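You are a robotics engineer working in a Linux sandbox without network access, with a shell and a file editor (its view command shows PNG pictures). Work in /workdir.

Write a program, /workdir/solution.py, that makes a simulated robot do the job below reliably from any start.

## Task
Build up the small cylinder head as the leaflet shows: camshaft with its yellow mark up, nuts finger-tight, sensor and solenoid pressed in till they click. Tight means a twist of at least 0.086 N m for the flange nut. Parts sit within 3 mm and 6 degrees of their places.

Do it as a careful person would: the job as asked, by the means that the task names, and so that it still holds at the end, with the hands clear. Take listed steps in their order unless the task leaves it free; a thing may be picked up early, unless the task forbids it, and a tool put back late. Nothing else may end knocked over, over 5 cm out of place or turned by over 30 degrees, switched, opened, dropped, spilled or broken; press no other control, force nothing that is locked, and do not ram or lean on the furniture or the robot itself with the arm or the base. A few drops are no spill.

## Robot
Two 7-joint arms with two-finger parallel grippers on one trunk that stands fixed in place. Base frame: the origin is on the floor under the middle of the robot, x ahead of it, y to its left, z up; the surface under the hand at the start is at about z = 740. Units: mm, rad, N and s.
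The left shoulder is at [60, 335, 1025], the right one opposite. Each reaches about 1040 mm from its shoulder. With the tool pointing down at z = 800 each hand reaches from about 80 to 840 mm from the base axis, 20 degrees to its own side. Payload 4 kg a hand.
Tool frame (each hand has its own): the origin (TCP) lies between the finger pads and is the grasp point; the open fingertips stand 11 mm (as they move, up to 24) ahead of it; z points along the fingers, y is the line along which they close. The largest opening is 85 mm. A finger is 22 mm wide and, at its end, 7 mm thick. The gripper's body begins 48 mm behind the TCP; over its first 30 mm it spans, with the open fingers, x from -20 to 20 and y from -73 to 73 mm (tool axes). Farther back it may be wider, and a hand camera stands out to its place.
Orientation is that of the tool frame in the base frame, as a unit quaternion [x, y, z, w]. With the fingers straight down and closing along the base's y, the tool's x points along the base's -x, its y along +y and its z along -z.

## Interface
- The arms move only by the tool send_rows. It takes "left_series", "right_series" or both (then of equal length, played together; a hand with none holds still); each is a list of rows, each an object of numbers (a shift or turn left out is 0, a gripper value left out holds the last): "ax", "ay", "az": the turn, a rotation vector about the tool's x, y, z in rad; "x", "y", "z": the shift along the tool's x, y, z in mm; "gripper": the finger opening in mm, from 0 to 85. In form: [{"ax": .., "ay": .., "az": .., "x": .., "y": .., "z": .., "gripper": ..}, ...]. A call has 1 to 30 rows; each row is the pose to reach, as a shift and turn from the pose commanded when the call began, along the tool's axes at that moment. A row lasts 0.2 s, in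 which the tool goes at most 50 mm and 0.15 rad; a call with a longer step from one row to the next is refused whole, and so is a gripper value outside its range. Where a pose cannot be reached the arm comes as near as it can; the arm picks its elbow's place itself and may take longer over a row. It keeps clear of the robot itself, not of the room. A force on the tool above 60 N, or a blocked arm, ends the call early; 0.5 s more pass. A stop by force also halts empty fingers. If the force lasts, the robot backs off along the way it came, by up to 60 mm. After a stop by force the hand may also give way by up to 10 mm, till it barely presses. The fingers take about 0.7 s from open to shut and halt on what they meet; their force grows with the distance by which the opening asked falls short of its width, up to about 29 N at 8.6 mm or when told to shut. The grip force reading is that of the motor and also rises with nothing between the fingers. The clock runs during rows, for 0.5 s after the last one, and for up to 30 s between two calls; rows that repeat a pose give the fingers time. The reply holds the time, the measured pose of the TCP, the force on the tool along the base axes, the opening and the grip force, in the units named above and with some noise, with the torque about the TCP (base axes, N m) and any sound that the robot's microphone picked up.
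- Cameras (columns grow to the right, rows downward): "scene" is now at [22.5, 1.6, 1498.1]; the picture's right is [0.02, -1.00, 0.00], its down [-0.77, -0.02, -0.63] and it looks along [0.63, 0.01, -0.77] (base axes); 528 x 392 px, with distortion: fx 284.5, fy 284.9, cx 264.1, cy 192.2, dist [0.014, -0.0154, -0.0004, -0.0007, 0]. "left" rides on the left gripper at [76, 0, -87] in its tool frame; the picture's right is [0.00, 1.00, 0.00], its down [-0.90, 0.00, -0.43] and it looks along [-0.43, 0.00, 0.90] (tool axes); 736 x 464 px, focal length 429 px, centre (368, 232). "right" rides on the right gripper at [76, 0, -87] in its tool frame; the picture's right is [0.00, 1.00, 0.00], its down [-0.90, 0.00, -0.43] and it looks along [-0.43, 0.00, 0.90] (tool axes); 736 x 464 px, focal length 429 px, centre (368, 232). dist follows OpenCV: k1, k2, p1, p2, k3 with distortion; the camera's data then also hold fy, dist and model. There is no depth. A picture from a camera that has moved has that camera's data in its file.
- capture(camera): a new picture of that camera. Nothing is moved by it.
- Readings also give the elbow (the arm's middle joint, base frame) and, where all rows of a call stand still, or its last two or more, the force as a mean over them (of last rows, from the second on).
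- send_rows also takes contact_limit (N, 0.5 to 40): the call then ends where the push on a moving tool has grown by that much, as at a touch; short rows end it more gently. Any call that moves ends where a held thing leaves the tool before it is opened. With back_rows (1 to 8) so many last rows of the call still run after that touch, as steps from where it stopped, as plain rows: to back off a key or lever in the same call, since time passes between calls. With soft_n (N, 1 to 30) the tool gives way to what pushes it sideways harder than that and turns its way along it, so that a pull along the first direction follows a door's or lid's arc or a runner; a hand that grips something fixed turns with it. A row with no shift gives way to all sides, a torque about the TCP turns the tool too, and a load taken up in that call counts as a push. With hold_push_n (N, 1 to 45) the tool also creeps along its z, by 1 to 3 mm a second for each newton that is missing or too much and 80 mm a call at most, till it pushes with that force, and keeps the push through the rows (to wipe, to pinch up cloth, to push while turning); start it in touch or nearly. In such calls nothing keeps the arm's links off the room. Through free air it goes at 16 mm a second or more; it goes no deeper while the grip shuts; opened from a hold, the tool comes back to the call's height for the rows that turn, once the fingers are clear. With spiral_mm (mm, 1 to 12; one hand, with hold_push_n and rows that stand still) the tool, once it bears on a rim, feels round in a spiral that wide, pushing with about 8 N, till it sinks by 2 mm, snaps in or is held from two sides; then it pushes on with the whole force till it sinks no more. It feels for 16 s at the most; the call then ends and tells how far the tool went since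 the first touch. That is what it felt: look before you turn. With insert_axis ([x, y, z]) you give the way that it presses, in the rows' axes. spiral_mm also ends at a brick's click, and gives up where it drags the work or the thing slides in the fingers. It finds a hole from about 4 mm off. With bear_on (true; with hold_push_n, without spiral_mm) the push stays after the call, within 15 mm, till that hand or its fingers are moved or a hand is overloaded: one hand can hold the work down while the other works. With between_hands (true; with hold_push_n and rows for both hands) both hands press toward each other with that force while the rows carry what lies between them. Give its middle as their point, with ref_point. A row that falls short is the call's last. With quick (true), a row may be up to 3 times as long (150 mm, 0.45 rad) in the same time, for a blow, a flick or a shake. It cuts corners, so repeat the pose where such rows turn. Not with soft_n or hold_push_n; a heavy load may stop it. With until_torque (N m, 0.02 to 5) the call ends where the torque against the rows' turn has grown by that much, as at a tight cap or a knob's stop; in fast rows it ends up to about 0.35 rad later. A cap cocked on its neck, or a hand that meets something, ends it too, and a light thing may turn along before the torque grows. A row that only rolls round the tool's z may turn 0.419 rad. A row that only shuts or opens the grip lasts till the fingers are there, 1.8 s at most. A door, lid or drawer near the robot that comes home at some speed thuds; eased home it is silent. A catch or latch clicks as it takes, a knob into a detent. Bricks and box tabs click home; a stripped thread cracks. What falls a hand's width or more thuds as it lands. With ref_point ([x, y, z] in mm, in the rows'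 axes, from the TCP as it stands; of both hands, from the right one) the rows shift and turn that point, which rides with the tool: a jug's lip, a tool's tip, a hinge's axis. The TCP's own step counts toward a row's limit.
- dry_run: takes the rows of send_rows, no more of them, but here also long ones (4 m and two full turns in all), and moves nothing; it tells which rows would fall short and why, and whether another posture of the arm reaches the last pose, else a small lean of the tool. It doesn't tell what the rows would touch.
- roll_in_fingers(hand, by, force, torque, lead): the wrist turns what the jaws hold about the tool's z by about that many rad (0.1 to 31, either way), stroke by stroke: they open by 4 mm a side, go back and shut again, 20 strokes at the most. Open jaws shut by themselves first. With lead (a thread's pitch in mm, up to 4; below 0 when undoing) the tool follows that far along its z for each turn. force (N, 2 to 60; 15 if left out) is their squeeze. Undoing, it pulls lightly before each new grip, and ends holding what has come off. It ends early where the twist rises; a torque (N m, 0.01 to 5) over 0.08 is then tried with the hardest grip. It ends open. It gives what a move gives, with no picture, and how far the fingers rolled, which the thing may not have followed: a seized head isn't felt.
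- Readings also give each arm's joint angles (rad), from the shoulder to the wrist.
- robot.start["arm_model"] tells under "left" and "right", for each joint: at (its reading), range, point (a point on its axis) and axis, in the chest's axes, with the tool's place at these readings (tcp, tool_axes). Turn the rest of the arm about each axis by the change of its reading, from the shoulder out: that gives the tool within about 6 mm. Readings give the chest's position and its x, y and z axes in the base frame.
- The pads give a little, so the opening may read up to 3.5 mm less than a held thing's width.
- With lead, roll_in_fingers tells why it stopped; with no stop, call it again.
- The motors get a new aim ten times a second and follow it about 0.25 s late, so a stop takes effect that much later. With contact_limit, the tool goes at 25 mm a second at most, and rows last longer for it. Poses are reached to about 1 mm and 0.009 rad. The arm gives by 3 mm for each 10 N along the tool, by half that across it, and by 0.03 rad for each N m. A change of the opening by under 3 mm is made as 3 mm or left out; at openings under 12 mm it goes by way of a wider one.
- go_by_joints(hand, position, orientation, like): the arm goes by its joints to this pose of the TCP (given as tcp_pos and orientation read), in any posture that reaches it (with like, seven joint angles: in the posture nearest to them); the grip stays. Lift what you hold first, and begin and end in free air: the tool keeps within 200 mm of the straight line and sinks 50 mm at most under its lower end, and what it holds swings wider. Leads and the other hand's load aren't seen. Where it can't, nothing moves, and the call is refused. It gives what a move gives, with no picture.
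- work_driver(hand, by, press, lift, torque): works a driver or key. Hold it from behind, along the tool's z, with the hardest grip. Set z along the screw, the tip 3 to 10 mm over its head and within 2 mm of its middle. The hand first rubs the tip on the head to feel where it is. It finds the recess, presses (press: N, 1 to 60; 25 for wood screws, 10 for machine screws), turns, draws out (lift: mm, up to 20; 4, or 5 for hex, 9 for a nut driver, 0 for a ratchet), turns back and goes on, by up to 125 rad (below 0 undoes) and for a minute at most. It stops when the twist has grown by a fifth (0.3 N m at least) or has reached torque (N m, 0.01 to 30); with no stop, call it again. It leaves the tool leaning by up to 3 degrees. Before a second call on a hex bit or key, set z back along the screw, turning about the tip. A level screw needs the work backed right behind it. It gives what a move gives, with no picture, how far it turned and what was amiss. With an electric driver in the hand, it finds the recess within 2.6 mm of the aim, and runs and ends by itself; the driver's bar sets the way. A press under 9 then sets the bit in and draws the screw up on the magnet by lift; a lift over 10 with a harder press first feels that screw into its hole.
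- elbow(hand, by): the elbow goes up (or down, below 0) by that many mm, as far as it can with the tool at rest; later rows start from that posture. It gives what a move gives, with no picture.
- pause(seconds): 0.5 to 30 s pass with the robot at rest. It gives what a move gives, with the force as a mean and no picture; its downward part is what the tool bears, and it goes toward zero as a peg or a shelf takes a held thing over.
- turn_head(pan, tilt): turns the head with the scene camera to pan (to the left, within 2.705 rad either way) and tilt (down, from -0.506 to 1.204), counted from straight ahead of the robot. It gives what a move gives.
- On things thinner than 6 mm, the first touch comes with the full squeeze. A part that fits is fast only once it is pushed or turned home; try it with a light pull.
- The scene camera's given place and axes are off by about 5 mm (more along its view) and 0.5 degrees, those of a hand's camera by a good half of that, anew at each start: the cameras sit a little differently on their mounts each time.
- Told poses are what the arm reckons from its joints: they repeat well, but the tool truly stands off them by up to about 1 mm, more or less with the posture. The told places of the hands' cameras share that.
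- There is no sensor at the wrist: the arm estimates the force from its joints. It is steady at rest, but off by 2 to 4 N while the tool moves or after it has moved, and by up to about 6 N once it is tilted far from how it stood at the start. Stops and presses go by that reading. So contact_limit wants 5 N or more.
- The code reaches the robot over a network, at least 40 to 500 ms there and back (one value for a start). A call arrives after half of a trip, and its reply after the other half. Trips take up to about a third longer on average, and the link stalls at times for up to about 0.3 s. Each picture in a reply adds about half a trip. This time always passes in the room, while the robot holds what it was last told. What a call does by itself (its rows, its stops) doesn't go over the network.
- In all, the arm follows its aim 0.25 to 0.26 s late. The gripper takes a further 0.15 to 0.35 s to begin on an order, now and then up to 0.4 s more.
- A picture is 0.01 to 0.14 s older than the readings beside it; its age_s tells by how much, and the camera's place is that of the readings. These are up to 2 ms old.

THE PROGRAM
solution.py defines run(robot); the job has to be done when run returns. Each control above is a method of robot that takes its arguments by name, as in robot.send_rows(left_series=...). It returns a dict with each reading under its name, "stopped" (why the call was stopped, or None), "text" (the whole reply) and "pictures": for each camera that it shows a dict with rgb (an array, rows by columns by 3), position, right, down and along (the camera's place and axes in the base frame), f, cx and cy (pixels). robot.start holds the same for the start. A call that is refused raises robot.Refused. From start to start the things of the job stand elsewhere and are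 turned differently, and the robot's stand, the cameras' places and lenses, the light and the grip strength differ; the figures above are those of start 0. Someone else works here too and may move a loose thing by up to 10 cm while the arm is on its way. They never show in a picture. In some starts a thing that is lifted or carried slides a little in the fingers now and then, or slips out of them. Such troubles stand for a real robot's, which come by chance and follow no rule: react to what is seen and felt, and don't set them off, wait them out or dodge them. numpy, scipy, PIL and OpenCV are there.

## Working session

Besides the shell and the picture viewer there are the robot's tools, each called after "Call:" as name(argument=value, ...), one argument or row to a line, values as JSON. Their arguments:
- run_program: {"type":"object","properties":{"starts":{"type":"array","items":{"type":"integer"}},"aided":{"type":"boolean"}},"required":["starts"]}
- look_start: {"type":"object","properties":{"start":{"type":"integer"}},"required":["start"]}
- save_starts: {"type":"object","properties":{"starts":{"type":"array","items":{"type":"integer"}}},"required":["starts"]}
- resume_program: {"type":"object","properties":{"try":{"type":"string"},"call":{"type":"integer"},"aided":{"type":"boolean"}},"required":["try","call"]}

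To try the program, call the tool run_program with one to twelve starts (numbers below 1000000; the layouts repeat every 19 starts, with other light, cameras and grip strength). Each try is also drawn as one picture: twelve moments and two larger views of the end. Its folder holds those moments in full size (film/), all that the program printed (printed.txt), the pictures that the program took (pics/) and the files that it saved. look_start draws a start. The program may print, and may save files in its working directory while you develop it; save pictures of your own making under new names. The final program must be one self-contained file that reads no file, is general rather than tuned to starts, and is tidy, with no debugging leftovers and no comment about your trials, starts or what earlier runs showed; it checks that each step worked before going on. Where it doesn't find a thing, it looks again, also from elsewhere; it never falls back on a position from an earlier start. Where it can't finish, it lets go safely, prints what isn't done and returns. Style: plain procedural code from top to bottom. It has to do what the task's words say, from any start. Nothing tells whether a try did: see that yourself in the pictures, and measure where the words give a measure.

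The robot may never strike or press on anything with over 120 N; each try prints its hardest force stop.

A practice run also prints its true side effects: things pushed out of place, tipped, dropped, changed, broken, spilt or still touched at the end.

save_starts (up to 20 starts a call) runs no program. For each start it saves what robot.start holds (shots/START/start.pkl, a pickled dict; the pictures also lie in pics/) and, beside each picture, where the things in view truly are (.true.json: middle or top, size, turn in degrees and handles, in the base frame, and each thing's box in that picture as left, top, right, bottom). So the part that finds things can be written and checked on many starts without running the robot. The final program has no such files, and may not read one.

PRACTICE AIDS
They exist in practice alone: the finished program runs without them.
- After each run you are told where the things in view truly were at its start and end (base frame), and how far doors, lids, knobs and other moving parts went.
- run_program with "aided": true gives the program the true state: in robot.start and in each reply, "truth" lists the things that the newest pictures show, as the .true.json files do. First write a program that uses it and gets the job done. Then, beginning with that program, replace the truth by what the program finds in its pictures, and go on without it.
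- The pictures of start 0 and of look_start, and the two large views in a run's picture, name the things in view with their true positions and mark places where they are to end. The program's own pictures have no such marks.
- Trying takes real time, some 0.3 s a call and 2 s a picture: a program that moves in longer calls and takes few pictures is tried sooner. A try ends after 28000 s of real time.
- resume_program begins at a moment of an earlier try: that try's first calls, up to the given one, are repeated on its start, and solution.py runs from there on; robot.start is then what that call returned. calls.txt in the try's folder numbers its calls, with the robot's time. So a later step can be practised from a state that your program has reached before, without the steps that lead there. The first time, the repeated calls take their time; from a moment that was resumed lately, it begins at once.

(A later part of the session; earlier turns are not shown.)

```bash
cd /workdir/dev; cat s3_hunt.py s4_motion.py
```

```text
# ---------------------------------------------------------------- finding a part that lies anyhow

def new_edges(shot):
    """For each of twelve directions, how clearly each pixel shows an edge that no known thing explains."""
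    if "new edges" not in shot:
        strengths = norm(shot["slopes"], axis=2)
        across, down = np.take_along_axis(shot["slopes"], strengths.argmax(2)[..., None, None], 3)[..., 0].transpose(2, 0, 1)
        directions = np.arange(12)[:, None, None] * pi / 12
        maps = np.clip(strengths.max(2) / 10 - 0.15, 0, 1) * np.maximum(np.cos(2 * (np.arctan2(down, across) - directions)), 0) ** 3
        maps = np.float32(maps * (1 - shot["covered"]))
        for thing in placed():
            edges = visible_edges(SHAPES[thing["kind"]], thing["pose"], shot, placed(thing))
            _, pixels, normals = in_picture(edges, thing["pose"], shot)
            for pixel, normal, direction in zip(pixels, normals, direction_of(normals)):
                ends = [np.round(pixel + side * normal[::-1] * [-1, 1]).astype(int).tolist() for side in (-3, 3)]
                for near in range(direction - 2, direction + 3):
                    cv2.line(maps[near % 12], *ends, 0, 3)
        shot["new edges"] = maps
    return shot["new edges"]


def direction_of(normals):
    return np.round(np.arctan2(normals[:, 1], normals[:, 0]) * 12 / pi).astype(int) % 12


def edge_answers(maps, edges, pose, offsets, shot):
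    """How well the maps bear these edges out, for the pose shifted by each of the offsets."""
    points, _, normals = in_picture(edges, pose, shot)
    x, y, depth = np.float32(offsets @ camera_of(shot)[:3, :3]).T[:, :, None] + np.float32(points).T[:, None]
    scale, (rows, columns) = np.float32(shot["f"]) / depth, maps.shape[1:]
    column, row = (np.clip(v * scale + np.float32(c + 0.5), 0, n - 1).astype(np.int32)
                   for v, c, n in zip((x, y), shot["centre"], (columns, rows)))
    return maps.ravel()[row * columns + column + np.int32(direction_of(normals) * rows * columns)].mean(1)


def attitudes(kind):
    """All the ways in which such a part may be turned, in steps that move its ends by a few mm."""
    step, lowest = {"nut": (0.4, 0), "tappet": (0.26, 0), "cap": (0.17, 0.7), "camshaft": (0.045, 1.3)}.get(kind, (0.16, 0))
    highest = pi / 2 if kind in ("tappet", "cap") else pi - lowest
    axes = [turn(z=yaw) @ turn(y=tilt) for tilt in np.linspace(lowest, highest, 1 + 2 * round((highest - lowest) / step / 2))
            for yaw in np.linspace(0, 2 * pi, 1 + int(2 * pi * np.sin(tilt) / step), endpoint=False)]
    rolls = {"cap": [turn(z=a) @ turn(x=pi / 2) for a in np.arange(12) * pi / 6], "nut": [np.eye(4), turn(z=pi / 6)]}
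    return [axis @ roll for axis in axes for roll in rolls.get(kind, [np.eye(4)])]


def places_near(point, radius, form):
    """Where the middle of such a shape may lie near the point: on the table, in the head or on top of things."""
    half = form["corners"].max(0) - form["middle"]
    steps = np.arange(-radius, radius + 1, 3.0)
    places = shifts(steps + point[0], steps + point[1], np.arange(half.min(), 145, 3.0) + TABLE)[:, :3, 3]
    heights = height_map(placed())
    floor = cv2.morphologyEx(np.minimum(heights, 59), cv2.MORPH_OPEN, np.ones((55, 55), np.uint8))
    top = cv2.dilate(heights, np.ones((int(2 * half.max()),) * 2, np.uint8))
    low, high = (TABLE + sample(m, places[:, :2] - MAP_CORNER) for m in (floor, top))
    return places[(norm(places[:, :2] - point[:2], axis=1) <= radius) & (places[:, 2] > low + half.min() - 2)
                  & (places[:, 2] < high + min(half.max(), 1.3 * half.min()) + 2)]


def hunt(kind, shots, point, radius):
    """Tries every pose near the point on pictures from several sides; gives the best one and how well it fits."""
    form, others = SHAPES[kind], placed()
    places = places_near(point, radius, form)
    middle, tries = places.mean(0), []
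    spread = [np.stack([cv2.blur(cv2.dilate(m, np.ones((3, 3), np.uint8)), (3, 3)) for m in new_edges(shot)]) for shot in shots]
    for attitude in attitudes(kind):
        pose, answers = shift(*middle) @ attitude @ shift(*-form["middle"]), np.zeros(len(places))
        for shot, maps in zip(shots, spread):
            edges = visible_edges(form, pose, shot)
            if len(edges):
                answers += edge_answers(maps, edges[::1 + len(edges) // 60], pose, places - middle, shot)
        tries.append((answers.max(), shift(*(places[answers.argmax()] - middle)) @ pose))
    fits = []
    for coarse, pose in sorted(tries, key=lambda t: -t[0])[:24]:
        pose, score = fit(form, pose, shots, (3, 3, 3, 0.2, 0.2, 0.2), others, reaches=(5, 4, 3, 2, 2))
        views = [(shot, visible_edges(form, pose, shot, others)) for shot in shots]
        count = sum(len(edges) for _, edges in views)
        fresh = sum(len(edges) * edge_answers(new_edges(shot), edges, pose, np.zeros((1, 3)), shot)[0] for shot, edges in views if len(edges))
        whole = sum(len(visible_edges(form, pose, shot)) for shot in shots)
        fits.append((pose, np.sqrt(score * fresh / max(count, 0.6 * whole, 1)), score, coarse / len(shots), count / max(whole, 1)))
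    STATE["fits"] = fits  # dev
    return max(fits, key=lambda f: f[1])[:2]
# ---------------------------------------------------------------- moving the arms

UPPER_ARM, FOREARM, WRIST = 420.8, 314.3, 309.5
FAR_REACH, NEAR_REACH = 728.0, 258.0


def wrist_from_shoulder(hand, pose):
    return pose[:3, 3] - WRIST * pose[:3, 2] - ARMS[hand]["shoulder"]


def twist_about(axis, a, b):
    return np.arctan2(cross(a, b) @ axis, a @ b)


def joints_for(hand, pose, swivel):
    """The seven joint angles for a tool pose, with the elbow up and swung out by swivel."""
    mirror = np.array([1, ARMS[hand]["side"], 1])
    span, tool_x, tool_z = (v * mirror for v in (wrist_from_shoulder(hand, pose), pose[:3, 0], pose[:3, 2]))
    length = norm(span)
    out = np.array([-span[1], span[0], 0]) / norm(span[:2])
    aside = np.cos(swivel) * cross(span, out) / length + np.sin(swivel) * out
    lift = np.arccos(np.clip((UPPER_ARM ** 2 + length ** 2 - FOREARM ** 2) / (2 * UPPER_ARM * length), -1, 0.9999))
    upper = np.cos(lift) * span / length + np.sin(lift) * aside
    fore = (span - UPPER_ARM * upper) / FOREARM
    elbow, wrist = cross(upper, fore), cross(fore, tool_z)
    way = 1 if wrist @ elbow > -0.3 * norm(wrist) * norm(elbow) else -1
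    return np.array([-heading(upper), np.arccos(upper[2]), twist_about(upper, [-upper[1], upper[0], 0], elbow),
                     angle_between(upper, fore), twist_about(fore, elbow, way * wrist),
                     way * angle_between(fore, tool_z), twist_about(tool_z, way * wrist, cross(tool_x, tool_z))])


def posture(hand, pose):
    """How awkward a pose is for the arm (infinite beyond its reach), and the best joint angles for it."""
    span = wrist_from_shoulder(hand, pose)
    length, across = norm(span), max(0, *(-ARMS[hand]["side"] * y for y in (pose[1, 3], span[1] + ARMS[hand]["shoulder"][1])))
    if not NEAR_REACH < length < FAR_REACH + 0.1 or across > 320:
        return np.inf, None
    best = np.inf, None
    for swivel in (0.3, 0.6, 0.0):
        joints = joints_for(hand, pose, swivel)
        if abs(joints[5]) < 1.95 and abs(joints[6]) < 2.9:
            cost = (3 * (swivel - 0.3) ** 2 + max(0, (abs(joints[5]) - 1.6) / 0.3) ** 2 + 30 * max(0, 0.25 - joints[1]) ** 2
                    + 2 * max(0, abs(joints[6]) - 1.9) ** 2)
            best = min(best, (cost, joints), key=lambda option: option[0])
            if cost < 0.27:
                break
    return best[0] + max(0, (length - 670) / 45) ** 2 + max(0, (310 - length) / 50) ** 2 + (across / 220) ** 2, best[1]


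def within_reach(hand, pose):
    """The pose, drawn level towards the shoulder as far as the arm's length needs it."""
    span = wrist_from_shoulder(hand, pose)
    too_far = norm(span[:2]) - np.sqrt(FAR_REACH ** 2 - span[2] ** 2)
    return shift(*(-max(too_far, 0) * span[:2] / norm(span[:2]))) @ pose


def note_reply(hand, reply):
    STATE["reply"] = reply
    if reply["stopped"] or dev_extra(reply): dev("   reply", hand, str(reply["stopped"]).split("; the commanded")[0], "|", dev_extra(reply), dev_state(hand))  # dev
    return reply


def rows_for(hand, poses, grip=None):
    here, rows = inv(tool_pose(hand)), []
    for pose in poses:
        local = here @ pose
        values = np.r_[local[:3, 3], Rotation.from_matrix(local[:3, :3]).as_rotvec()]
        rows.append(dict(zip(("x", "y", "z", "ax", "ay", "az"), map(float, values))))
        if grip is not None:
            rows[-1]["gripper"] = float(np.clip(grip, 0, 85))
    return {hand + "_series": rows}


def send(hand, poses, grip=None, **options):
    """One call that takes the tool through these poses."""
    return note_reply(hand, STATE["robot"].send_rows(**rows_for(hand, poses, grip), **options))


def path_between(start, goal, step):
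    """Poses from start to goal that set off and arrive gently."""
    first, change = angles_of(start), angles_of(goal) - angles_of(start)
    change[0] = wrap(change[0])
    count = int(max(norm(goal[:3, 3] - start[:3, 3]) / step, norm(change) / 0.13)) + 2
    shares = np.cumsum([0.5] + [1] * (count - 2) + [0.5]) / (count - 1)
    return [pointing(start[:3, 3] + (goal[:3, 3] - start[:3, 3]) * s, *(first + change * s)) for s in shares]


def follow(hand, path, grip=None, **options):
    """Takes the tool along the path; tells whether it got through without a stop."""
    for first in range(0, len(path), 22):
        if send(hand, [within_reach(hand, pose) for pose in path[first:first + 22]], grip, **options)["stopped"]:
            return False
    return True


def go(hand, goal, step=30.0, grip=None, **options):
    return follow(hand, path_between(tool_pose(hand), goal, step), grip, **options)


def is_at(hand, goal, distance=5.0, angle=0.04):
    off = inv(goal) @ tool_pose(hand)
    return norm(off[:3, 3]) < distance and Rotation.from_matrix(off[:3, :3]).magnitude() < angle


def settle(hand, goal):
    """Takes out what the arm is still off its goal."""
    for _ in range(2):
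        if is_at(hand, goal, 0.4, 0.006):
            break
        go(hand, goal)
    dev("   settled", (inv(goal) @ tool_pose(hand)))  # dev


def raised(pose, z):
    return shift(z=max(0, z - pose[2, 3])) @ pose


def swing(hand, goal):
    """Goes through free air by the joints, into the easiest posture for the goal or for a pose above it."""
    robot = STATE["robot"]
    for like_planned in (True, False):
        for rise in (0, 110, 200):
            pose = within_reach(hand, shift(z=rise) @ goal)
            joints = posture(hand, pose)[1]
            wish = {"like": joints.tolist()} if like_planned and joints is not None else {}
            try:
                reply = robot.go_by_joints(hand=hand, position=pose[:3, 3].tolist(),
                                           orientation=Rotation.from_matrix(pose[:3, :3]).as_quat().tolist(), **wish)
            except robot.Refused as why:
                dev("   refused", like_planned, rise, str(why))  # dev
                continue
            return not note_reply(hand, reply)["stopped"]
    return go(hand, goal)


def travel(hand, goal, grip=None):
    """Up, across over everything, and down to the goal."""
    start, goal = tool_pose(hand), within_reach(hand, goal)
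    height = clear_height(start, goal)
    if start[2, 3] < height - 5 and not go(hand, raised(start, height), 42):
        return False
    if not swing(hand, within_reach(hand, raised(goal, height))):
        return False
    if not is_at(hand, goal) or (grip is not None and abs(grip - finger_gap(hand)) > 3):
        go(hand, goal, 42, grip)
    return is_at(hand, goal, 12, 0.06)


def viewpoint(camera_place, yaw, lean=0.0):
    """The tool pose that puts the camera there, looking down and by lean towards yaw."""
    pose = pointing((0, 0, 0), yaw, lean - CAMERA_LEAN)
    return shift(*(np.array(camera_place) - apply(pose, CAMERA_IN_TOOL[:3, 3]))) @ pose


def park(hand):
    side = ARMS[hand]["side"]
    goal = pointing((330, 540 * side, TABLE + 290), pi + 0.6 * side, -0.2)
    if not is_at(hand, goal, 30, 0.3):
        travel(hand, goal)


def make_way_for(hand):
    park("right" if hand == "left" else "left")
```

```bash
cd /workdir/dev; cat s5_plan.py s6_look.py
```

```text
# ---------------------------------------------------------------- room for the hand

MAP_CORNER, MAP_SIZE = np.array([0.0, -800.0]), (1600, 1250)
MARGINS = ((1, np.inf), (4, 2.0), (9, 0.6))


def height_map(things):
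    """The height of what stands on each square millimetre of the table."""
    heights = np.zeros(MAP_SIZE, np.uint8)
    hulls = [apply(thing["pose"], corners_of(solid)) for thing in things for solid in SHAPES[thing["kind"]]["solids"]]
    for hull in sorted(hulls, key=lambda points: points[:, 2].max()):
        cells = np.round(hull[:, :2] - MAP_CORNER).astype(np.int32)
        cv2.fillConvexPoly(heights, cv2.convexHull(cells), round(hull[:, 2].max() - TABLE))
    return heights


def obstacles(but=None):
    heights = height_map(placed(but))
    return [cv2.dilate(heights, cv2.getStructuringElement(cv2.MORPH_ELLIPSE, (2 * margin + 1,) * 2)) for margin, _ in MARGINS]


def clear_height(start, goal):
    """The height at which the hand passes over all that stands between these poses."""
    lane = np.zeros(MAP_SIZE, np.uint8)
    cv2.line(lane, *(np.round(pose[:2, 3] - MAP_CORNER).astype(int).tolist() for pose in (start, goal)), 1, 320)
    return TABLE + 105 + max(100.0, (height_map(placed()) * lane).max() if the("leaflet") else 218.0)


@cache
def gripper_points(gap):
    """Points all over the gripper; those far from the fingertips stand off a little more."""
    points = []
    for solid in gripper_solids(gap):
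        far = solid["middle"][2] < -70
        half = solid["half"] + 3 * far
        axes = [np.linspace(-h, h, 2 + int(2 * h / (14 if far else 7))) for h in half]
        grid = np.stack(np.meshgrid(*axes), -1).reshape(-1, 3)
        grid = grid[(np.abs(grid) > half - 0.01).any(1)]
        if solid["round"]:
            grid[:, :2] /= np.maximum(norm(grid[:, :2], axis=1, keepdims=True) / half[0], 1)
        points.append(solid["middle"] + grid)
    return np.vstack(points)


def tightness(tool, gaps, maps):
    """How tight a pose is for the gripper at these openings: infinite where it would touch."""
    points = apply(tool, np.vstack([gripper_points(gap) for gap in gaps]))
    points = points[points[:, 2] < TABLE + 220]
    for (_, cost), heights in zip(MARGINS, maps):
        if (points[:, 2] < TABLE + 0.8 + sample(heights, points[:, :2] - MAP_CORNER)).any():
            return cost
    return 0.0


# ---------------------------------------------------------------- carrying

CARRY_FLOOR, CARRY_ROOM, CARRY_STEP = 22, 12, 17.0


def way_round(start, goal):
    """The corner of the way from start to goal that keeps over bare table and off its edge."""
    table = np.zeros(BARE.shape, np.uint8)
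    cv2.fillConvexPoly(table, cv2.convexHull(cv2.findNonZero(np.uint8(BARE))), 1)
    from_edge = cv2.distanceTransform(table, cv2.DIST_L2, 5) * 10
    heights = cv2.dilate(sample(height_map(placed()), TABLE_GRID[..., :2] - MAP_CORNER), np.ones((5, 5), np.uint8))
    risks = 1 + heights / 10 + np.maximum(90 - from_edge, 0) / 10
    corners, shares = TABLE_GRID[..., :2].reshape(-1, 2), np.linspace(0, 1, 60)[:, None, None]
    costs = sum(sample(risks, (end + (corners - end) * shares - corners[0]) / 10).mean(0) * norm(corners - end, axis=1)
                for end in (start, goal))
    return corners[costs.argmin()]


def low_path(hand, goal, corner, long_turn):
    """Poses by way of the corner on which hand and part pass just clear of all that stands there."""
    start, arm = tool_pose(hand), ARMS[hand]
    first, change = angles_of(start), angles_of(goal) - angles_of(start)
    change[0] = wrap(change[0]) - long_turn * np.copysign(2 * pi, wrap(change[0]))
    stops = np.array([start[:2, 3], corner, goal[:2, 3]])
    lengths = np.cumsum(np.r_[0, norm(np.diff(stops, axis=0), axis=1) + 0.01])
    shares = np.linspace(0, 1, int(max(lengths[-1] / CARRY_STEP, norm(change) / 0.11)) + 2)
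    poses = [pointing([np.interp(s * lengths[-1], lengths, stops[:, k]) for k in (0, 1)], *(first + change * s)) for s in shares]
    points = np.vstack([gripper_points(arm["width"]), apply(arm["in_hand"], SHAPES[arm["held"]["kind"]]["points"])])
    heights = TABLE + CARRY_ROOM + np.maximum(obstacles()[-1], CARRY_FLOOR)
    needed = np.array([(sample(heights, at[:, :2] - MAP_CORNER) - at[:, 2]).max() for at in (apply(pose, points) for pose in poses)])
    needed[[0, -1]] = np.maximum(needed[[0, -1]], [start[2, 3], goal[2, 3]])
    rows_apart = np.abs(np.subtract.outer(range(len(poses)), range(len(poses))))
    poses = [shift(z=z) @ pose for z, pose in zip((needed - 20 * np.maximum(rows_apart - 1, 0)).max(1), poses)]
    return path_between(start, poses[0], CARRY_STEP) + poses[1:] + path_between(poses[-1], goal, CARRY_STEP)


def carry(hand, goal):
    """Takes the held part to the goal, gently and low; high over everything only where the arm can't go that way."""
    ends = tool_pose(hand)[:2, 3], goal[:2, 3]
    for corner in (way_round(*ends), np.mean(ends, 0)):
        paths = [low_path(hand, goal, corner, long_turn) for long_turn in (0, 1)]
        for path in sorted(paths, key=lambda path: sum(0.3 + min(posture(hand, pose)[0], 20) for pose in path)):
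            if "fall short" not in STATE["robot"].dry_run(**rows_for(hand, path[::1 + len(path) // 28] + [goal]))["text"]:
                dev("   carry", len(path), corner, "top", max(pose[2, 3] for pose in path) - goal[2, 3], "worst", max(posture(hand, pose)[0] for pose in path))  # dev
                if dev_drop(hand, path): return False  # dev
                return follow(hand, path) and is_at(hand, goal, 12, 0.06)
    dev("   HIGH CARRY")  # dev
    return travel(hand, goal)


# ---------------------------------------------------------------- ways to hold the parts

def hold(frame, width, low, tilt, cost, fits):
    """The tool's pose on a part: the fingers close along the frame's y, lean about it, and end at
    the height low. With some holds the part fits into the head; the others serve to move it."""
    aside = 7 * np.sin(tilt)
    tool = (frame @ shift(z=low + (11 - abs(aside)) * abs(np.sin(tilt))) @ pointing((0, 0, 0), 0, tilt)
            @ shift(-aside, 0, -fingertip(width)))
    return {"tool": tool, "width": width, "cost": cost, "fits": fits}


def plug_holds():
    holds = []
    for yaw, way in ((0, 1), (pi, -1)):
        for lean in (0.95, 0.8, 0.45, 0, -0.45):
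            frame = shift(z=38 - 14 * min(lean, 0)) @ turn(y=-pi / 2) @ shift(z=-12) @ turn(z=yaw)
            for low in (2, 6) if abs(lean) < 0.5 else (2,):
                holds.append(hold(frame, 23, low, -way * lean, low / 6 + abs(lean - 0.8) / 2, way > 0 and lean > 0.7))
    return holds


TILTS = (0, 0.25, -0.25, 0.5, -0.5, 0.78, -0.78)
HOLDS = {
    "tappet": [hold(np.eye(4), 30, 15.5, tilt, 25 * abs(tilt), True) for tilt in (0, 0.15, -0.15)]
    + [hold(np.eye(4), 30, 4, tilt, abs(tilt), False) for tilt in TILTS],
    "camshaft": [hold(shift(z=-6) @ turn(z=pi + roll) @ turn(y=-pi / 2) @ turn(z=yaw), 23, -10, tilt, 6 * abs(tilt), True)
                 for yaw in (0, pi) for roll in (0, 0.2, -0.2) for tilt in (0, 0.2, -0.2)],
    "cap": [hold(np.eye(4), 66, 5, tilt, 4 * abs(tilt), abs(tilt) < 0.6) for tilt in TILTS]
    + [hold(turn(z=pi / 2), 18, 8, tilt, 0.5 + abs(tilt), False) for tilt in TILTS],
    "nut": [hold(np.eye(4), 13, 3.2, tilt, abs(tilt), tilt == 0) for tilt in TILTS],
    "solenoid": plug_holds(), "sensor": plug_holds(),
}
SEATS = {
    "tappet": [shift(x, y, 58) for x, y in BORES],
    "camshaft": [shift(0, CAM_Y, CAM_Z - 45) @ ON_REST],
    "cap": [shift(x, y, CAM_Z) for x, y in SADDLES],
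    "nut": [shift(x, y, CAP_TOP) for x, y in STUDS],
    "solenoid": [shift(*PORTS["solenoid"], PORT_TOP - 23)], "sensor": [shift(*PORTS["sensor"], PORT_TOP - 23)],
}
# How far above its seat a part first touches the head, and how far it may stay above it when it is set in.
ENTRY = {"tappet": 14, "camshaft": 20, "cap": 28, "nut": 8, "solenoid": 23, "sensor": 23}
# How far a part may slide sideways in the fingers, and how far swing.
PLAY = {"tappet": (0, 0), "camshaft": (2, 0.2), "cap": (0.5, 0.08), "nut": (0, 0), "solenoid": (5, 0.24), "sensor": (5, 0.24)}
THREAD, PITCH, NUT_TORQUE = 7.5, 1.25, 0.2
PROUD = {"tappet": 3.5, "camshaft": 2.5, "cap": 2.5, "nut": 10.5, "solenoid": 10, "sensor": 10}


def alike(kind, pose, anyhow=False):
    """The poses in which the part looks the same; anyhow, a nut's flats may point any way."""
    if kind in PLUG_LENGTH and abs(pose[2, 2]) < 0.7:
        return [pose @ turn(z=heading(pose[2, :2]) + pi + roll) for roll in (0, 0.15, -0.15, 0.35, -0.35)]
    count = {"camshaft": 1, "cap": 2, "nut": 24 if anyhow else 6}.get(kind, 24)
    return [pose @ turn(z=2 * pi * k / count) for k in range(count)]


def easiest(hand, grip, poses, maps, rise=0.0, coming_from=None):
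    """Of the part's poses, the one that is easiest with this hold: its cost, itself and the opening."""
    best = np.inf, None, None
    for pose in poses:
        tool = pose @ grip["tool"]
        if tool[2, 2] > -0.5:
            continue
        cost = posture(hand, shift(z=rise) @ tool)[0] + 6 * abs(tool[2, 1])
        if coming_from is not None:
            cost += 0.15 * angle_between(tool[:3, 1], coming_from[:3, 1])
        for extra, dearer in ((14, 0), (7, 0.8)):
            if cost + dearer < best[0]:
                total = cost + dearer + tightness(tool, (grip["width"], grip["width"] + extra), maps)
                if total < best[0]:
                    best = total, pose, grip["width"] + extra
    return best


def cheapest(plans):
    return min(plans, key=lambda plan: plan["cost"], default={"cost": np.inf})


def free_seats(kind):
    return [seat for seat in SEATS[kind] if not any(thing["seat"] is seat for thing in THINGS)]


def ways_into_head(kind, maps):
    """For each hand and hold that can fit such a part, the easiest free seat."""
    ways = []
    for hand in HANDS:
        for grip in (grip for grip in HOLDS[kind] if grip["fits"]):
            cost, seat = min(((easiest(hand, grip, alike(kind, the("head")["pose"] @ seat, True), maps, ENTRY[kind])[0], seat)
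                              for seat in free_seats(kind)), key=lambda option: option[0])
            if cost < np.inf:
                ways.append({"hand": hand, "grip": grip, "seat": seat, "cost": cost + grip["cost"]})
    return ways


def with_pick(way, kind, pose, maps):
    cost, pose, opening = easiest(way["hand"], way["grip"], alike(kind, pose), maps, 10)
    return {**way, "cost": way["cost"] + cost, "pick": pose, "opening": opening}


def free_spots(count):
    """Bare places on the table, those in easy reach of both hands first."""
    heights = height_map(placed())
    room = cv2.distanceTransform(np.uint8(BARE & (sample(heights, TABLE_GRID[..., :2] - MAP_CORNER) == 0)), cv2.DIST_L2, 5) * 10
    costs = norm(TABLE_GRID[..., :2] - [480, 0], axis=-1) + 5 * np.maximum(90 - room, 0) + 1e4 * (room < 45)
    spots = []
    while len(spots) < count and costs.min() < 1e4:
        spots.append(TABLE_GRID[np.unravel_index(costs.argmin(), costs.shape)])
        costs[norm(TABLE_GRID - spots[-1], axis=-1) < 70] = 1e4
    return spots


def plan_for(thing):
    """How to take the part: straight into a seat or, where that is awkward, first to a handier place."""
    kind, maps = thing["kind"], obstacles(thing)
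    ways = ways_into_head(kind, maps)
    direct = cheapest(with_pick(way, kind, thing["pose"], maps) for way in ways)
    if not ways or direct["cost"] < cheapest(ways)["cost"] + 6:
        return direct
    picks = [with_pick({"hand": hand, "grip": grip, "seat": None, "cost": grip["cost"] + 3}, kind, thing["pose"], maps)
             for hand in HANDS for grip in HOLDS[kind]]
    picks = sorted(picks, key=lambda plan: plan["cost"])[:6]
    plans, lies = [direct], usual_way(kind)
    for spot in free_spots(6):
        for yaw in np.arange(0, 2 * pi, pi / 6) if kind not in ("tappet", "nut") else (0,):
            pose = shift(*spot) @ turn(z=yaw) @ lies
            onwards = cheapest(with_pick(way, kind, pose, maps) for way in ways)["cost"]
            for pick in picks:
                if pick["cost"] + onwards < cheapest(plans)["cost"]:
                    cost = easiest(pick["hand"], pick["grip"], alike(kind, pose, True), maps, 10)[0]
                    plans.append({**pick, "cost": pick["cost"] + cost + onwards, "spot": pose})
    return cheapest(plans)
# ---------------------------------------------------------------- looking round

LOOSE = ("stand", "camshaft", "solenoid", "sensor", "cap", "tappet", "nut")


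class Stuck(Exception):
    """The job cannot go on."""


def look_down(hand, point, kinds=LOOSE, height=300, turned=0.0):
    """Looks at the table from above this point and notes what stands there."""
    outwards, maps = heading(np.array(point[:2]) - ARMS[hand]["shoulder"][:2]), obstacles()
    views = [(within_reach(hand, viewpoint((*point[:2], TABLE + height + more), outwards + pi + turned + aside)), abs(aside) + more / 40)
             for more in (0, 80) for aside in (0, 0.8, -0.8, 1.6, -1.6, 2.3, -2.3)]
    view = min(views, key=lambda v: v[1] + posture(hand, v[0])[0] + tightness(shift(z=-25) @ v[0], (85,), maps))[0]
    make_way_for(hand)
    travel(hand, view, 85)
    shot = take_shot(hand)
    note_things(shot, kinds)
    return shot


def find_head():
    for hand, point in (("left", (600, 110)), ("right", (600, -110)), ("left", (480, 250)), ("left", (700, 0))):
        look_down(hand, point, [kind for kind in ("head", "leaflet") if not the(kind)], 620)
        if the("head") and the("leaflet"):
            return
    if not the("head"):
        raise Stuck("the cylinder head was not found")


def set_head(pose):
    the("head")["pose"] = pose
    for thing in THINGS:
        if thing["seat"] is not None:
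            thing["pose"] = pose @ thing["seat"]


def get_to_know(hand):
    """Calibrates the hand's camera on the head."""
    for height in (375, 340, 420):
        head = the("head")["pose"]
        outwards = heading(head[:2, 3] - ARMS[hand]["shoulder"][:2])
        shots = []
        make_way_for(hand)
        for yaw in outwards + pi + np.array([-1.3, 0, 1.3]):
            travel(hand, viewpoint(head[:3, 3] + [10 * np.cos(yaw), 10 * np.sin(yaw), height], yaw), 85)
            shots.append(take_shot(hand))
        pose, score = calibrate(hand, shots, shift(*head[:2, 3], TABLE) @ turn(z=heading(head[:3, 0])))
        dev("score", score)  # dev
        if score > 0.6:
            return set_head(pose)
        ARMS[hand]["mount"] = np.eye(4)
        THINGS[:] = [thing for thing in THINGS if thing["kind"] != "head"]
        find_head()
    raise Stuck("the %s camera could not be calibrated" % hand)


def survey(hand):
    for x in (690, 420):
        look_down(hand, (x, 280 * ARMS[hand]["side"]), height=410)


def search(kind):
    """Looks the table over, from closer and from other sides, till such a part turns up."""
    for height, turned in ((380, 0), (300, 1.2)):
        for x, y in ((560, -100), (560, 200), (400, -300), (400, 0), (400, 350), (650, 400), (780, 100), (780, -200), (620, -400)):
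            look_down("left" if y > 50 else "right", (x, y), height=height, turned=turned)
            if loose(kind):
                return
    raise Stuck("no %s was found" % kind)


def loose(kind):
    return [thing for thing in placed() if thing["kind"] == kind and thing["seat"] is None]


def remeasure_head(shot):
    head = the("head")
    pose = slide(SHAPES["head"], head["pose"], shot, 3, placed(head))[0]
    pose, score = fit(SHAPES["head"], pose, [shot], (3, 3, 1, 0.002, 0.002, 0.01), placed(head))
    dev("   head", inv(head["pose"]) @ pose, score)  # dev
    if score > 0.45:
        set_head(pose)
    return score > 0.45
```

```bash
cd /workdir/dev; cat s7_handle.py s8_main.py devlib.py ex7.py
```

```text
# ---------------------------------------------------------------- taking and putting

def set_fingers(hand, gap):
    send(hand, [tool_pose(hand)], gap)


def feel_to(hand, goal, limit=7.0, pace=2.0):
    """Goes slowly to the goal and stops at a touch; gives the way that is left."""
    start = tool_pose(hand)
    count = int(np.clip(norm(goal[:3, 3] - start[:3, 3]) / pace, 2, 30))
    send(hand, [shift(*(start[:3, 3] - goal[:3, 3]) * (1 - k / count)) @ goal for k in range(1, count + 1)], contact_limit=limit)
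    dev("   felt", inv(goal) @ tool_pose(hand), dev_state(hand))  # dev
    return norm(goal[:3, 3] - tool_pose(hand)[:3, 3])


def push_down(hand, force, rows=10, **options):
    """Presses straight down with this force, however the tool leans."""
    tool = tool_pose(hand)
    reply = send(hand, [tool] * rows, hold_push_n=force, insert_axis=(-tool[2, :3]).tolist(), **options)
    dev("   pushed", force, tool_pose(hand)[:3, 3] - tool[:3, 3], dev_state(hand))  # dev
    return reply


def holds_it(hand, width):
    return width - 4.5 < finger_gap(hand) < width + 3.0


def held_pose(hand):
    return tool_pose(hand) @ ARMS[hand]["in_hand"]


def remeasure_held(shot):
    """Finds how the part truly lies in the fingers, also after it has slid down or swung in them."""
    arm, tool = ARMS[shot["hand"]], shot["tool"]
    kind, believed = arm["held"]["kind"], tool @ arm["in_hand"]
    pads = tool @ shift(z=fingertip(arm["width"]) - 8) @ turn(y=heading(-tool[2, [2, 0]]))
    aside, swing_by = PLAY[kind]
    nudges = shifts(np.linspace(-1.5, 1.5, 7), 0, 0)
    slides = np.vstack([shifts(np.arange(-aside, aside + 0.1, 0.5), 0, np.arange(-aside, 7.6, 0.5)) @ turn(y=a)
                        for a in np.arange(-swing_by, swing_by + 0.01, 0.04)])
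    fits = [fit(SHAPES[kind], best_match(SHAPES[kind], believed, pads @ moves @ inv(pads), shot)[0], [shot], slack, axes=pads,
                reaches=(3, 2, 2))
            for moves, slack in ((nudges, (1, 0.4, 0.3, 0.01, 0.02, 0.02)), (slides, (0.3 + aside, 0.4, 1, 0.01, 0.02, 0.02)))]
    pose, score = fits[int(fits[1][1] > max(fits[0][1] + 0.03, 0.38))]
    dev("   held", *[v for p, s in fits for v in (inv(pads) @ p @ inv(believed) @ pads, s)])  # dev
    if score > 0.33:
        arm["in_hand"] = inv(tool) @ pose
    return max(fits[0][1], fits[1][1]) > 0.18


def take(thing, plan):
    """Picks the part up; tells whether the hand now holds it."""
    hand, grip = plan["hand"], plan["grip"]
    make_way_for(hand)
    if not travel(hand, plan["pick"] @ grip["tool"] @ shift(z=-75), plan["opening"]):
        return False
    pose, score = measure(thing["kind"], plan["pick"], take_shot(hand), placed(thing), 5)
    dev("   hover", pose[:3, 3] - plan["pick"][:3, 3], inv(plan["pick"]) @ pose, score)  # dev
    if score < 0.25:
        return False
    thing["pose"], tool = pose, pose @ grip["tool"]
    go(hand, tool @ shift(z=-28))
    settle(hand, tool @ shift(z=-28))
    if feel_to(hand, tool, pace=3.5) < 3:
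        settle(hand, tool)
        set_fingers(hand, 0)
        dev("   shut", dev_state(hand))  # dev
        if holds_it(hand, grip["width"]):
            in_hand = inv(tool_pose(hand)) @ pose
            in_hand[1, 3] -= apply(in_hand, SHAPES[thing["kind"]]["middle"])[1]
            ARMS[hand].update(held=thing, in_hand=in_hand, as_taken=in_hand, width=grip["width"])
            thing["pose"] = None
            go(hand, shift(z=45) @ tool_pose(hand), 15)
            if still_held(hand):
                remeasure_held(take_shot(hand))
            return still_held(hand)
        set_fingers(hand, plan["opening"])
    go(hand, tool @ shift(z=-75))
    return False


def still_held(hand):
    """Whether the part is still in the fingers; one that is gone has to be found anew."""
    arm = ARMS[hand]
    if arm["held"] and not holds_it(hand, arm["width"]):
        dev("LOST", arm["held"]["kind"], dev_state(hand))  # dev
        THINGS[:] = [thing for thing in THINGS if thing is not arm["held"]]
        arm["held"], STATE["dropped at"] = None, held_pose(hand)[:3, 3]
    return arm["held"] is not None


def let_go(hand, opening):
    """Opens the fingers and draws them off the part."""
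    arm = ARMS[hand]
    arm["held"]["pose"], arm["held"] = held_pose(hand), None
    set_fingers(hand, opening)
    go(hand, tool_pose(hand) @ shift(z=-60), 15)


def bring_over(hand, pose, rise, in_hand):
    """Carries the part to above its goal; gives the goal as it is easiest to reach, and the opening."""
    arm = ARMS[hand]
    grip = {"tool": inv(in_hand), "width": arm["width"]}
    cost, goal, opening = easiest(hand, grip, alike(arm["held"]["kind"], pose, True), obstacles(), rise, tool_pose(hand))
    dev("   bring over", cost, opening)  # dev
    if cost == np.inf:
        return None, None
    arrived = carry(hand, shift(z=rise + 18) @ goal @ grip["tool"])
    return (goal, opening) if still_held(hand) and arrived else (None, None)


def put_down(hand, spot):
    """Lays the held part on the table; tells whether it lies there."""
    arm = ARMS[hand]
    for in_hand in (arm["in_hand"], arm["as_taken"]):
        goal, opening = bring_over(hand, spot, 15, in_hand) if still_held(hand) else (None, None)
        if goal is not None:
            tool = goal @ inv(in_hand)
            go(hand, shift(z=14) @ tool)
            feel_to(hand, shift(z=-3) @ tool, 5, 1.2)
            if still_held(hand):
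                let_go(hand, opening)
                return True
    return False


def lay_aside(hand):
    """Frees the hand by laying its part on some bare place."""
    for spot in free_spots(4):
        for yaw in (0, pi / 2, pi, -pi / 2):
            if still_held(hand):
                put_down(hand, shift(*spot) @ turn(z=yaw) @ usual_way(ARMS[hand]["held"]["kind"]))
    if still_held(hand):
        raise Stuck("there is no place to lay a %s down" % ARMS[hand]["held"]["kind"])


# ---------------------------------------------------------------- fitting the parts

def line_up(hand, seat, rise):
    """Measures the held part and the head; gives the tool's pose with the part in the seat."""
    shot = take_shot(hand)
    if not (remeasure_held(shot) & remeasure_head(shot)):
        return None
    tool = the("head")["pose"] @ seat @ inv(ARMS[hand]["in_hand"])
    go(hand, shift(z=rise) @ tool, 15)
    settle(hand, shift(z=rise) @ tool)
    return tool if still_held(hand) else None


def proud_of(hand, tool):
    return tool_pose(hand)[2, 3] - tool[2, 3]


def set_in(hand, seat):
    """Lowers the held part into its seat; gives the opening to let go with, or None where it won't go in."""
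    kind = ARMS[hand]["held"]["kind"]
    goal, opening = bring_over(hand, the("head")["pose"] @ seat, ENTRY[kind], ARMS[hand]["in_hand"])
    if goal is None:
        return None
    seat = inv(the("head")["pose"]) @ goal
    if line_up(hand, seat, ENTRY[kind] + 5) is None:
        return None
    for _ in range(3):
        tool = line_up(hand, seat, ENTRY[kind] + 5)
        if tool is None:
            return None
        feel_to(hand, shift(z=-2) @ tool, 7, 1.3)
        dev("   proud", kind, proud_of(hand, tool))  # dev
        if proud_of(hand, tool) > PROUD[kind] and still_held(hand):
            push_down(hand, 10, spiral_mm=3.5)
            dev("   SPIRAL proud", kind, proud_of(hand, tool))  # dev
        if not still_held(hand):
            return None
        take_shot(hand)  # dev
        if proud_of(hand, tool) < PROUD[kind]:
            return opening
        go(hand, shift(z=ENTRY[kind] + 12 - proud_of(hand, tool)) @ tool_pose(hand), 6)
    return None


def start_thread(hand, stud):
    """Gives the held nut its first turn on the stud, under a light push."""
    room = 2.85 - ARMS[hand]["side"] * STATE["reply"][hand + "_joint angles"][6]
    tool = tool_pose(hand)
    axis = shift(*held_pose(hand)[:3, 3])
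    send(hand, [axis @ turn(z=-a) @ inv(axis) @ tool for a in np.arange(0, min(room, 3.0), 0.12)], hold_push_n=5)
    dev("   first turn", min(room, 3.0), tool_pose(hand)[:3, 3] - tool[:3, 3], dev_state(hand))  # dev
    before = np.array(STATE["reply"][hand + "_force"])  # dev
    feel_to(hand, shift(z=4) @ tool_pose(hand), 5, 0.7)  # dev
    dev("   pull", np.array(STATE["reply"][hand + "_force"]) - before, held_pose(hand)[2, 3] - stud[2, 3])  # dev
    return min(room, 3.0)


def run_down(hand, stud, turned):
    """Turns the nut down till it is tight; tells whether it is, after the turns that its thread takes."""
    for _ in range(5):
        left = max(0.0, THREAD - turned * PITCH / (2 * pi))
        go(hand, pointing(stud[:3, 3] + [0, 0, left + 3.5 + fingertip(13)], angles_of(tool_pose(hand))[0]), 3)
        reply = note_reply(hand, STATE["robot"].roll_in_fingers(hand=hand, by=31, lead=PITCH, torque=NUT_TORQUE))
        turned += float(reply["text"].split("fingers rolled:")[1].split()[0])
        dev("   rolled", turned, tool_pose(hand)[:3, 3] - stud[:3, 3])  # dev
        if reply["stopped"]:
            return "twist" in reply["stopped"] and turned * PITCH / (2 * pi) > THREAD - 1.5
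    return False


def tighten(hand, seat):
    stud = the("head")["pose"] @ seat
    turned = start_thread(hand, stud)
    set_fingers(hand, 21)
    tight = run_down(hand, stud, turned)
    dev("   TIGHT" if tight else "   NOT TIGHT")  # dev
    return tight


def press_home(hand, thing):
    """Presses the plug in with shut fingertips; tells whether it clicked."""
    top = thing["pose"] @ shift(z=PLUG_LENGTH[thing["kind"]])
    maps = obstacles(thing)
    options = [(h, pointing(top[:3, 3], yaw) @ shift(z=-fingertip(0))) for h in HANDS for yaw in np.arange(0, 2 * pi, pi / 6)]
    hand, tool = min(options, key=lambda o: posture(o[0], shift(z=20) @ o[1])[0] + tightness(o[1], (0,), maps) + (o[0] != hand))
    make_way_for(hand)
    if not travel(hand, shift(z=50) @ tool, 0):
        return False
    take_shot(hand)  # dev
    go(hand, shift(z=20) @ tool)
    settle(hand, shift(z=20) @ tool)
    feel_to(hand, shift(z=-2) @ tool, 6, 1.3)
    clicked = any("snap" in push_down(hand, force)["text"] for force in (20, 35, 45))
    dev("   CLICK" if clicked else "   NO CLICK", proud_of(hand, tool))  # dev
    go(hand, shift(z=70) @ tool, 15)
    return clicked


def mark_roll(shot, pose):
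    """By how much the yellow mark stands turned about the camshaft, or None where it doesn't show."""
    rim = ring(-124, 21, pitch=0.5)[:, :3]
    points = apply(pose, rim)
    facing = ((camera_of(shot)[:3, 3] - points) * (points - apply(pose, [0, 0, -124]))).sum(1) > 0
    pixels, shown = shown_at(shot, points, shot["covered"])
    rim, yellow = rim[facing & shown], sample(tints(shot)["yellow"], pixels[facing & shown])
    if len(rim) < 50 or np.sort(yellow)[-8] < np.median(yellow) + 0.12:
        return None
    return heading(rim[yellow > (np.sort(yellow)[-8] + np.median(yellow)) / 2].mean(0))


def inspect(hand, thing):
    shot = take_shot(hand)
    remeasure_head(shot)
    form, others = SHAPES[thing["kind"]], placed(thing)
    turns = np.arange(0, pi / 3, 0.13) if thing["kind"] == "nut" else (0,)
    pose = max((best_match(form, thing["pose"] @ turn(z=a), shifts(0, 0, np.arange(-2, 14, 0.5)), shot, others) for a in turns), key=lambda f: f[1])[0]
    pose, score = fit(form, pose, [shot], (0.4, 0.4, 2, 0.02, 0.02, 0.05), others)
    dev("   inspect", thing["kind"], pose[:3, 3] - thing["pose"][:3, 3], inv(thing["pose"]) @ pose, score)  # dev
    if thing["kind"] == "camshaft":
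        shot = look_down(hand, apply(thing["pose"], [0, 0, -110]), (), 290)
        dev("   mark", np.degrees(mark_roll(shot, thing["pose"]) or 9))  # dev


def install(hand, seat):
    """Fits the held part; tells whether that worked."""
    thing = ARMS[hand]["held"]
    opening = set_in(hand, seat)
    if opening is None:
        return False
    if thing["kind"] == "nut":
        tighten(hand, seat)
    let_go(hand, opening)
    thing["seat"] = seat
    set_head(the("head")["pose"])
    if thing["kind"] in PLUG_LENGTH:
        inspect(hand, thing)  # dev
        press_home(hand, thing)
    inspect(hand, thing)
    return True


# ---------------------------------------------------------------- the job

STEPS = (("tappet",), ("camshaft",), ("cap",), ("nut",), ("solenoid", "sensor"))


def fit_one(kinds):
    """One try at bringing a part of these kinds a step nearer to its seat."""
    if STATE["dropped at"] is not None:
        place, STATE["dropped at"] = STATE["dropped at"], None
        look_down("left" if place[1] > 0 else "right", place, height=380)
    if not any(loose(kind) for kind in kinds):
        search(kinds[0])
    plan = cheapest({**plan_for(thing), "thing": thing} for kind in kinds for thing in loose(kind))
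    if plan["cost"] == np.inf:
        raise Stuck("no way to take a %s" % kinds[0])
    place, kind = centre_of(plan["thing"]), plan["thing"]["kind"]
    look_down(plan["hand"], place)
    near = [thing for thing in loose(kind) if norm(centre_of(thing) - place) < 15]
    if not near:
        return
    plan = plan_for(near[0])
    dev("PLAN", kind, plan["cost"], plan.get("hand"), "seat" if plan.get("seat") is not None else plan.get("spot"))  # dev
    if plan["cost"] < np.inf and take(near[0], plan):
        if plan["seat"] is None:
            put_down(plan["hand"], plan["spot"])
        else:
            install(plan["hand"], plan["seat"])
        lay_aside(plan["hand"])


def run(robot):
    STATE.update(robot=robot, reply=robot.start)
    for hand in HANDS:
        ARMS[hand]["camera"] = inv(tool_pose(hand)) @ told_place(robot.start["pictures"][hand])
    try:
        find_head()
        for hand in HANDS:
            get_to_know(hand)
            survey(hand)
        for step in STEPS:
            for _ in range(8 + 2 * sum(len(SEATS[kind]) for kind in step)):
                if any(free_seats(kind) for kind in step):
                    fit_one([kind for kind in step if free_seats(kind)])
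            if any(free_seats(kind) for kind in step):
                raise Stuck("too many tries")
    except Stuck as why:
        print("Not done:", why)
        dev("STUCK", why)  # dev
    look_down("left", the("head")["pose"][:3, 3], height=330)  # dev
    for hand in HANDS:
        park(hand)
import pickle as _pk, copy as _cp, traceback as _tb
_N=[0]; _LOG=[]; _OUT=[]
def _f(a):
    if isinstance(a,np.ndarray) and a.shape==(4,4): return '<%s %s>'%(_f(a[:3,3]),_f(np.degrees(Rotation.from_matrix(a[:3,:3]).as_euler('ZYX'))))
    if isinstance(a,(np.ndarray,list,tuple)) and len(a) and not isinstance(a[0],str): return '['+' '.join(_f(v) for v in a)+']'
    if isinstance(a,(float,np.floating)): return ('%.2f'%a).rstrip('0').rstrip('.')
    return str(a)
def dev(*a):
    t='%6.1f '%(STATE['reply']['time'] if STATE['reply'] else 0)+' '.join(_f(v) for v in a)
    if STATE['robot'] is None: print(t)
    else: open('log.txt','a').write(t+'\n')
def dev_shot(hand,reply={}):
    _N[0]+=1
    _LOG.append(dict(n=_N[0],hand=hand,gap=finger_gap(hand),**_cp.deepcopy(dict(arms=ARMS,things=THINGS)),time=STATE['reply']['time'],truth=reply.get('truth'),bare=np.packbits(BARE)))
    dev('      shot',_N[0]-1,hand)
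    _pk.dump(_LOG,open('shots.pkl','wb'))
_STD=('time','left_','right_','chest','head pan','left joints allow','right joints allow','stopped')
def dev_extra(r): return ' | '.join(l for l in r['text'].split('\n') if not l.startswith(_STD))
def dev_state(h):
    r=STATE['reply']; return 'p=%s F=%s T=%s gap=%s gf=%s j7=%s'%(_f(r[h+'_tcp_pos']),_f(r[h+'_force']),_f(r[h+'_wrist_torque']),r[h+'_finger_gap'],r[h+'_grip_force'],r[h+'_joint angles'][6] if h+'_joint angles' in r else list(r))

_DROP={'at':None}
def dev_drop(hand,path):
    f=_DROP['at']
    k=f(hand,path) if f else None
    if k is None: return False
    k=int(np.clip(k,0,len(path)-1)); a=max(0,k-8)
    if a and not follow(hand,path[:a]): return True
    seg=(path+[path[-1]]*3)[a:k+3]; rows=rows_for(hand,seg); w=min(85,finger_gap(hand)+9)
    for r in rows[hand+'_series'][max(0,k-a-1):]: r['gripper']=w
    dev('DEVDROP',ARMS[hand]['held']['kind'],k,len(path),path[k]@ARMS[hand]['in_hand'])
    note_reply(hand,STATE['robot'].send_rows(**rows)); set_fingers(hand,w)
    return True
_KIND={'small cylinder head':'head','bucket tappet':'tappet','short camshaft':'camshaft','camshaft bearing cap':'cap','flange nut':'nut','cam sensor':'sensor','oil solenoid':'solenoid','sensor stand':'stand','camshaft rest':'rest','leaflet':'leaflet'}
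def look_round(point):
    hand = min(HANDS, key=lambda h: posture(h, pointing(np.add(point, [0, 0, 150]), pi))[0] - 0.1 * ARMS[h]["side"] * np.sign(point[1]))
    outwards, maps, shots = heading(np.array(point[:2]) - ARMS[hand]["shoulder"][:2]), obstacles(), []
    make_way_for(hand)
    for yaw in outwards + pi + np.array([-2.3, -0.8, 0.8, 2.3]):
        for distance in (250, 290, 340, 400):
            view = viewpoint(point + distance * np.array([-np.sin(CAMERA_LEAN) * np.cos(yaw), -np.sin(CAMERA_LEAN) * np.sin(yaw), np.cos(CAMERA_LEAN)]), yaw, CAMERA_LEAN)
            if tightness(shift(z=-25) @ within_reach(hand, view), (85,), maps) == 0:
                break
        travel(hand, view, 85)
        shots.append(take_shot(hand))
    return shots
def run(robot):
    STATE.update(robot=robot, reply=robot.start)
    for hand in HANDS: ARMS[hand]["camera"] = inv(tool_pose(hand)) @ told_place(robot.start["pictures"][hand])
    rng=np.random.default_rng(int(abs(robot.start['left_tcp_pos'][0]*10+robot.start['right_tcp_pos'][1]*1000)))
    find_head()
    for hand in HANDS: get_to_know(hand); survey(hand)
    gone=[]; cases=[]
    def over_head(hand,path):
        H=inv(the('head')['pose']); ks=[k for k,p in enumerate(path) if (np.abs(apply(H,(p@ARMS[hand]['in_hand'])[:3,3])[:2])<[112,66]).all()]
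        return rng.choice(ks[:-2] or ks)
    def over_table(hand,path):
        H=inv(the('head')['pose']); ks=[k for k,p in enumerate(path) if not (np.abs(apply(H,(p@ARMS[hand]['in_hand'])[:3,3])[:2])<[125,80]).all()]
        return rng.choice(ks[-6:] if rng.random()<0.5 else ks) if ks else 0
    def one(kind,where):
        c=[t for t in loose(kind) if all(norm(centre_of(t)[:2]-g[:2])>25 for g in gone)]
        plans=[{**plan_for(t),'thing':t} for t in c]; plan=cheapest(p for p in plans if p.get('seat') is not None)
        if plan['cost']==np.inf: return dev('SKIP',kind)
        _DROP['at']=where; STATE['dropped at']=None
        if not take(plan['thing'],plan): return dev('NOT TAKEN',kind)
        before=[np.array(t['centre']) for e in _LOG for t in e['truth'] if _KIND[t['name']]==kind]
        install(plan['hand'],plan['seat']); _DROP['at']=None; lay_aside(plan['hand'])
        if STATE['dropped at'] is None: return
        place=STATE['dropped at']; n=_N[0]
        look_down(plan['hand'],place,(),380)
        new=[t for t in _LOG[-1]['truth'] if _KIND[t['name']]==kind and all(norm(t['centre']-b)>1.5 for b in before)]
        dev('LANDED',kind,'from',place,[(t['centre'],t['yaw'],t['tilt']) for t in new])
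        if not new: return
        at=np.array(new[0]['centre']); gone.append(at)
        aim=np.r_[place[:2],TABLE+75] if at[2]>TABLE+55 else np.r_[at[:2]+rng.normal(0,4,2),TABLE+12]
        look_round(aim)
        cases.append(dict(kind=kind,first=n,place=place,aim=aim,at=at)); _pk.dump(cases,open('cases.pkl','wb'))
    mode=rng.integers(3); dev('MODE',mode)
    T,Hd=over_table,over_head
    todo={0:[('nut',T),('nut',T),('cap',T),('cap',T),('tappet',T),('tappet',None),('tappet',Hd),('tappet',Hd),('sensor',T),('camshaft',T)],
          1:[('tappet',T),('tappet',None),('camshaft',None),('cap',None),('cap',None),('nut',Hd),('nut',Hd),('nut',Hd),('nut',Hd),('sensor',Hd),('solenoid',Hd)],
          2:[('solenoid',T),('nut',T),('tappet',T),('tappet',Hd)]+([('camshaft',None),('cap',Hd),('cap',Hd),('sensor',Hd)] if rng.random()<0.6 else [('tappet',Hd),('camshaft',Hd)])}[mode]
    for kind,where in todo:
        try: one(kind,where)
        except Exception: dev(_tb.format_exc())
```

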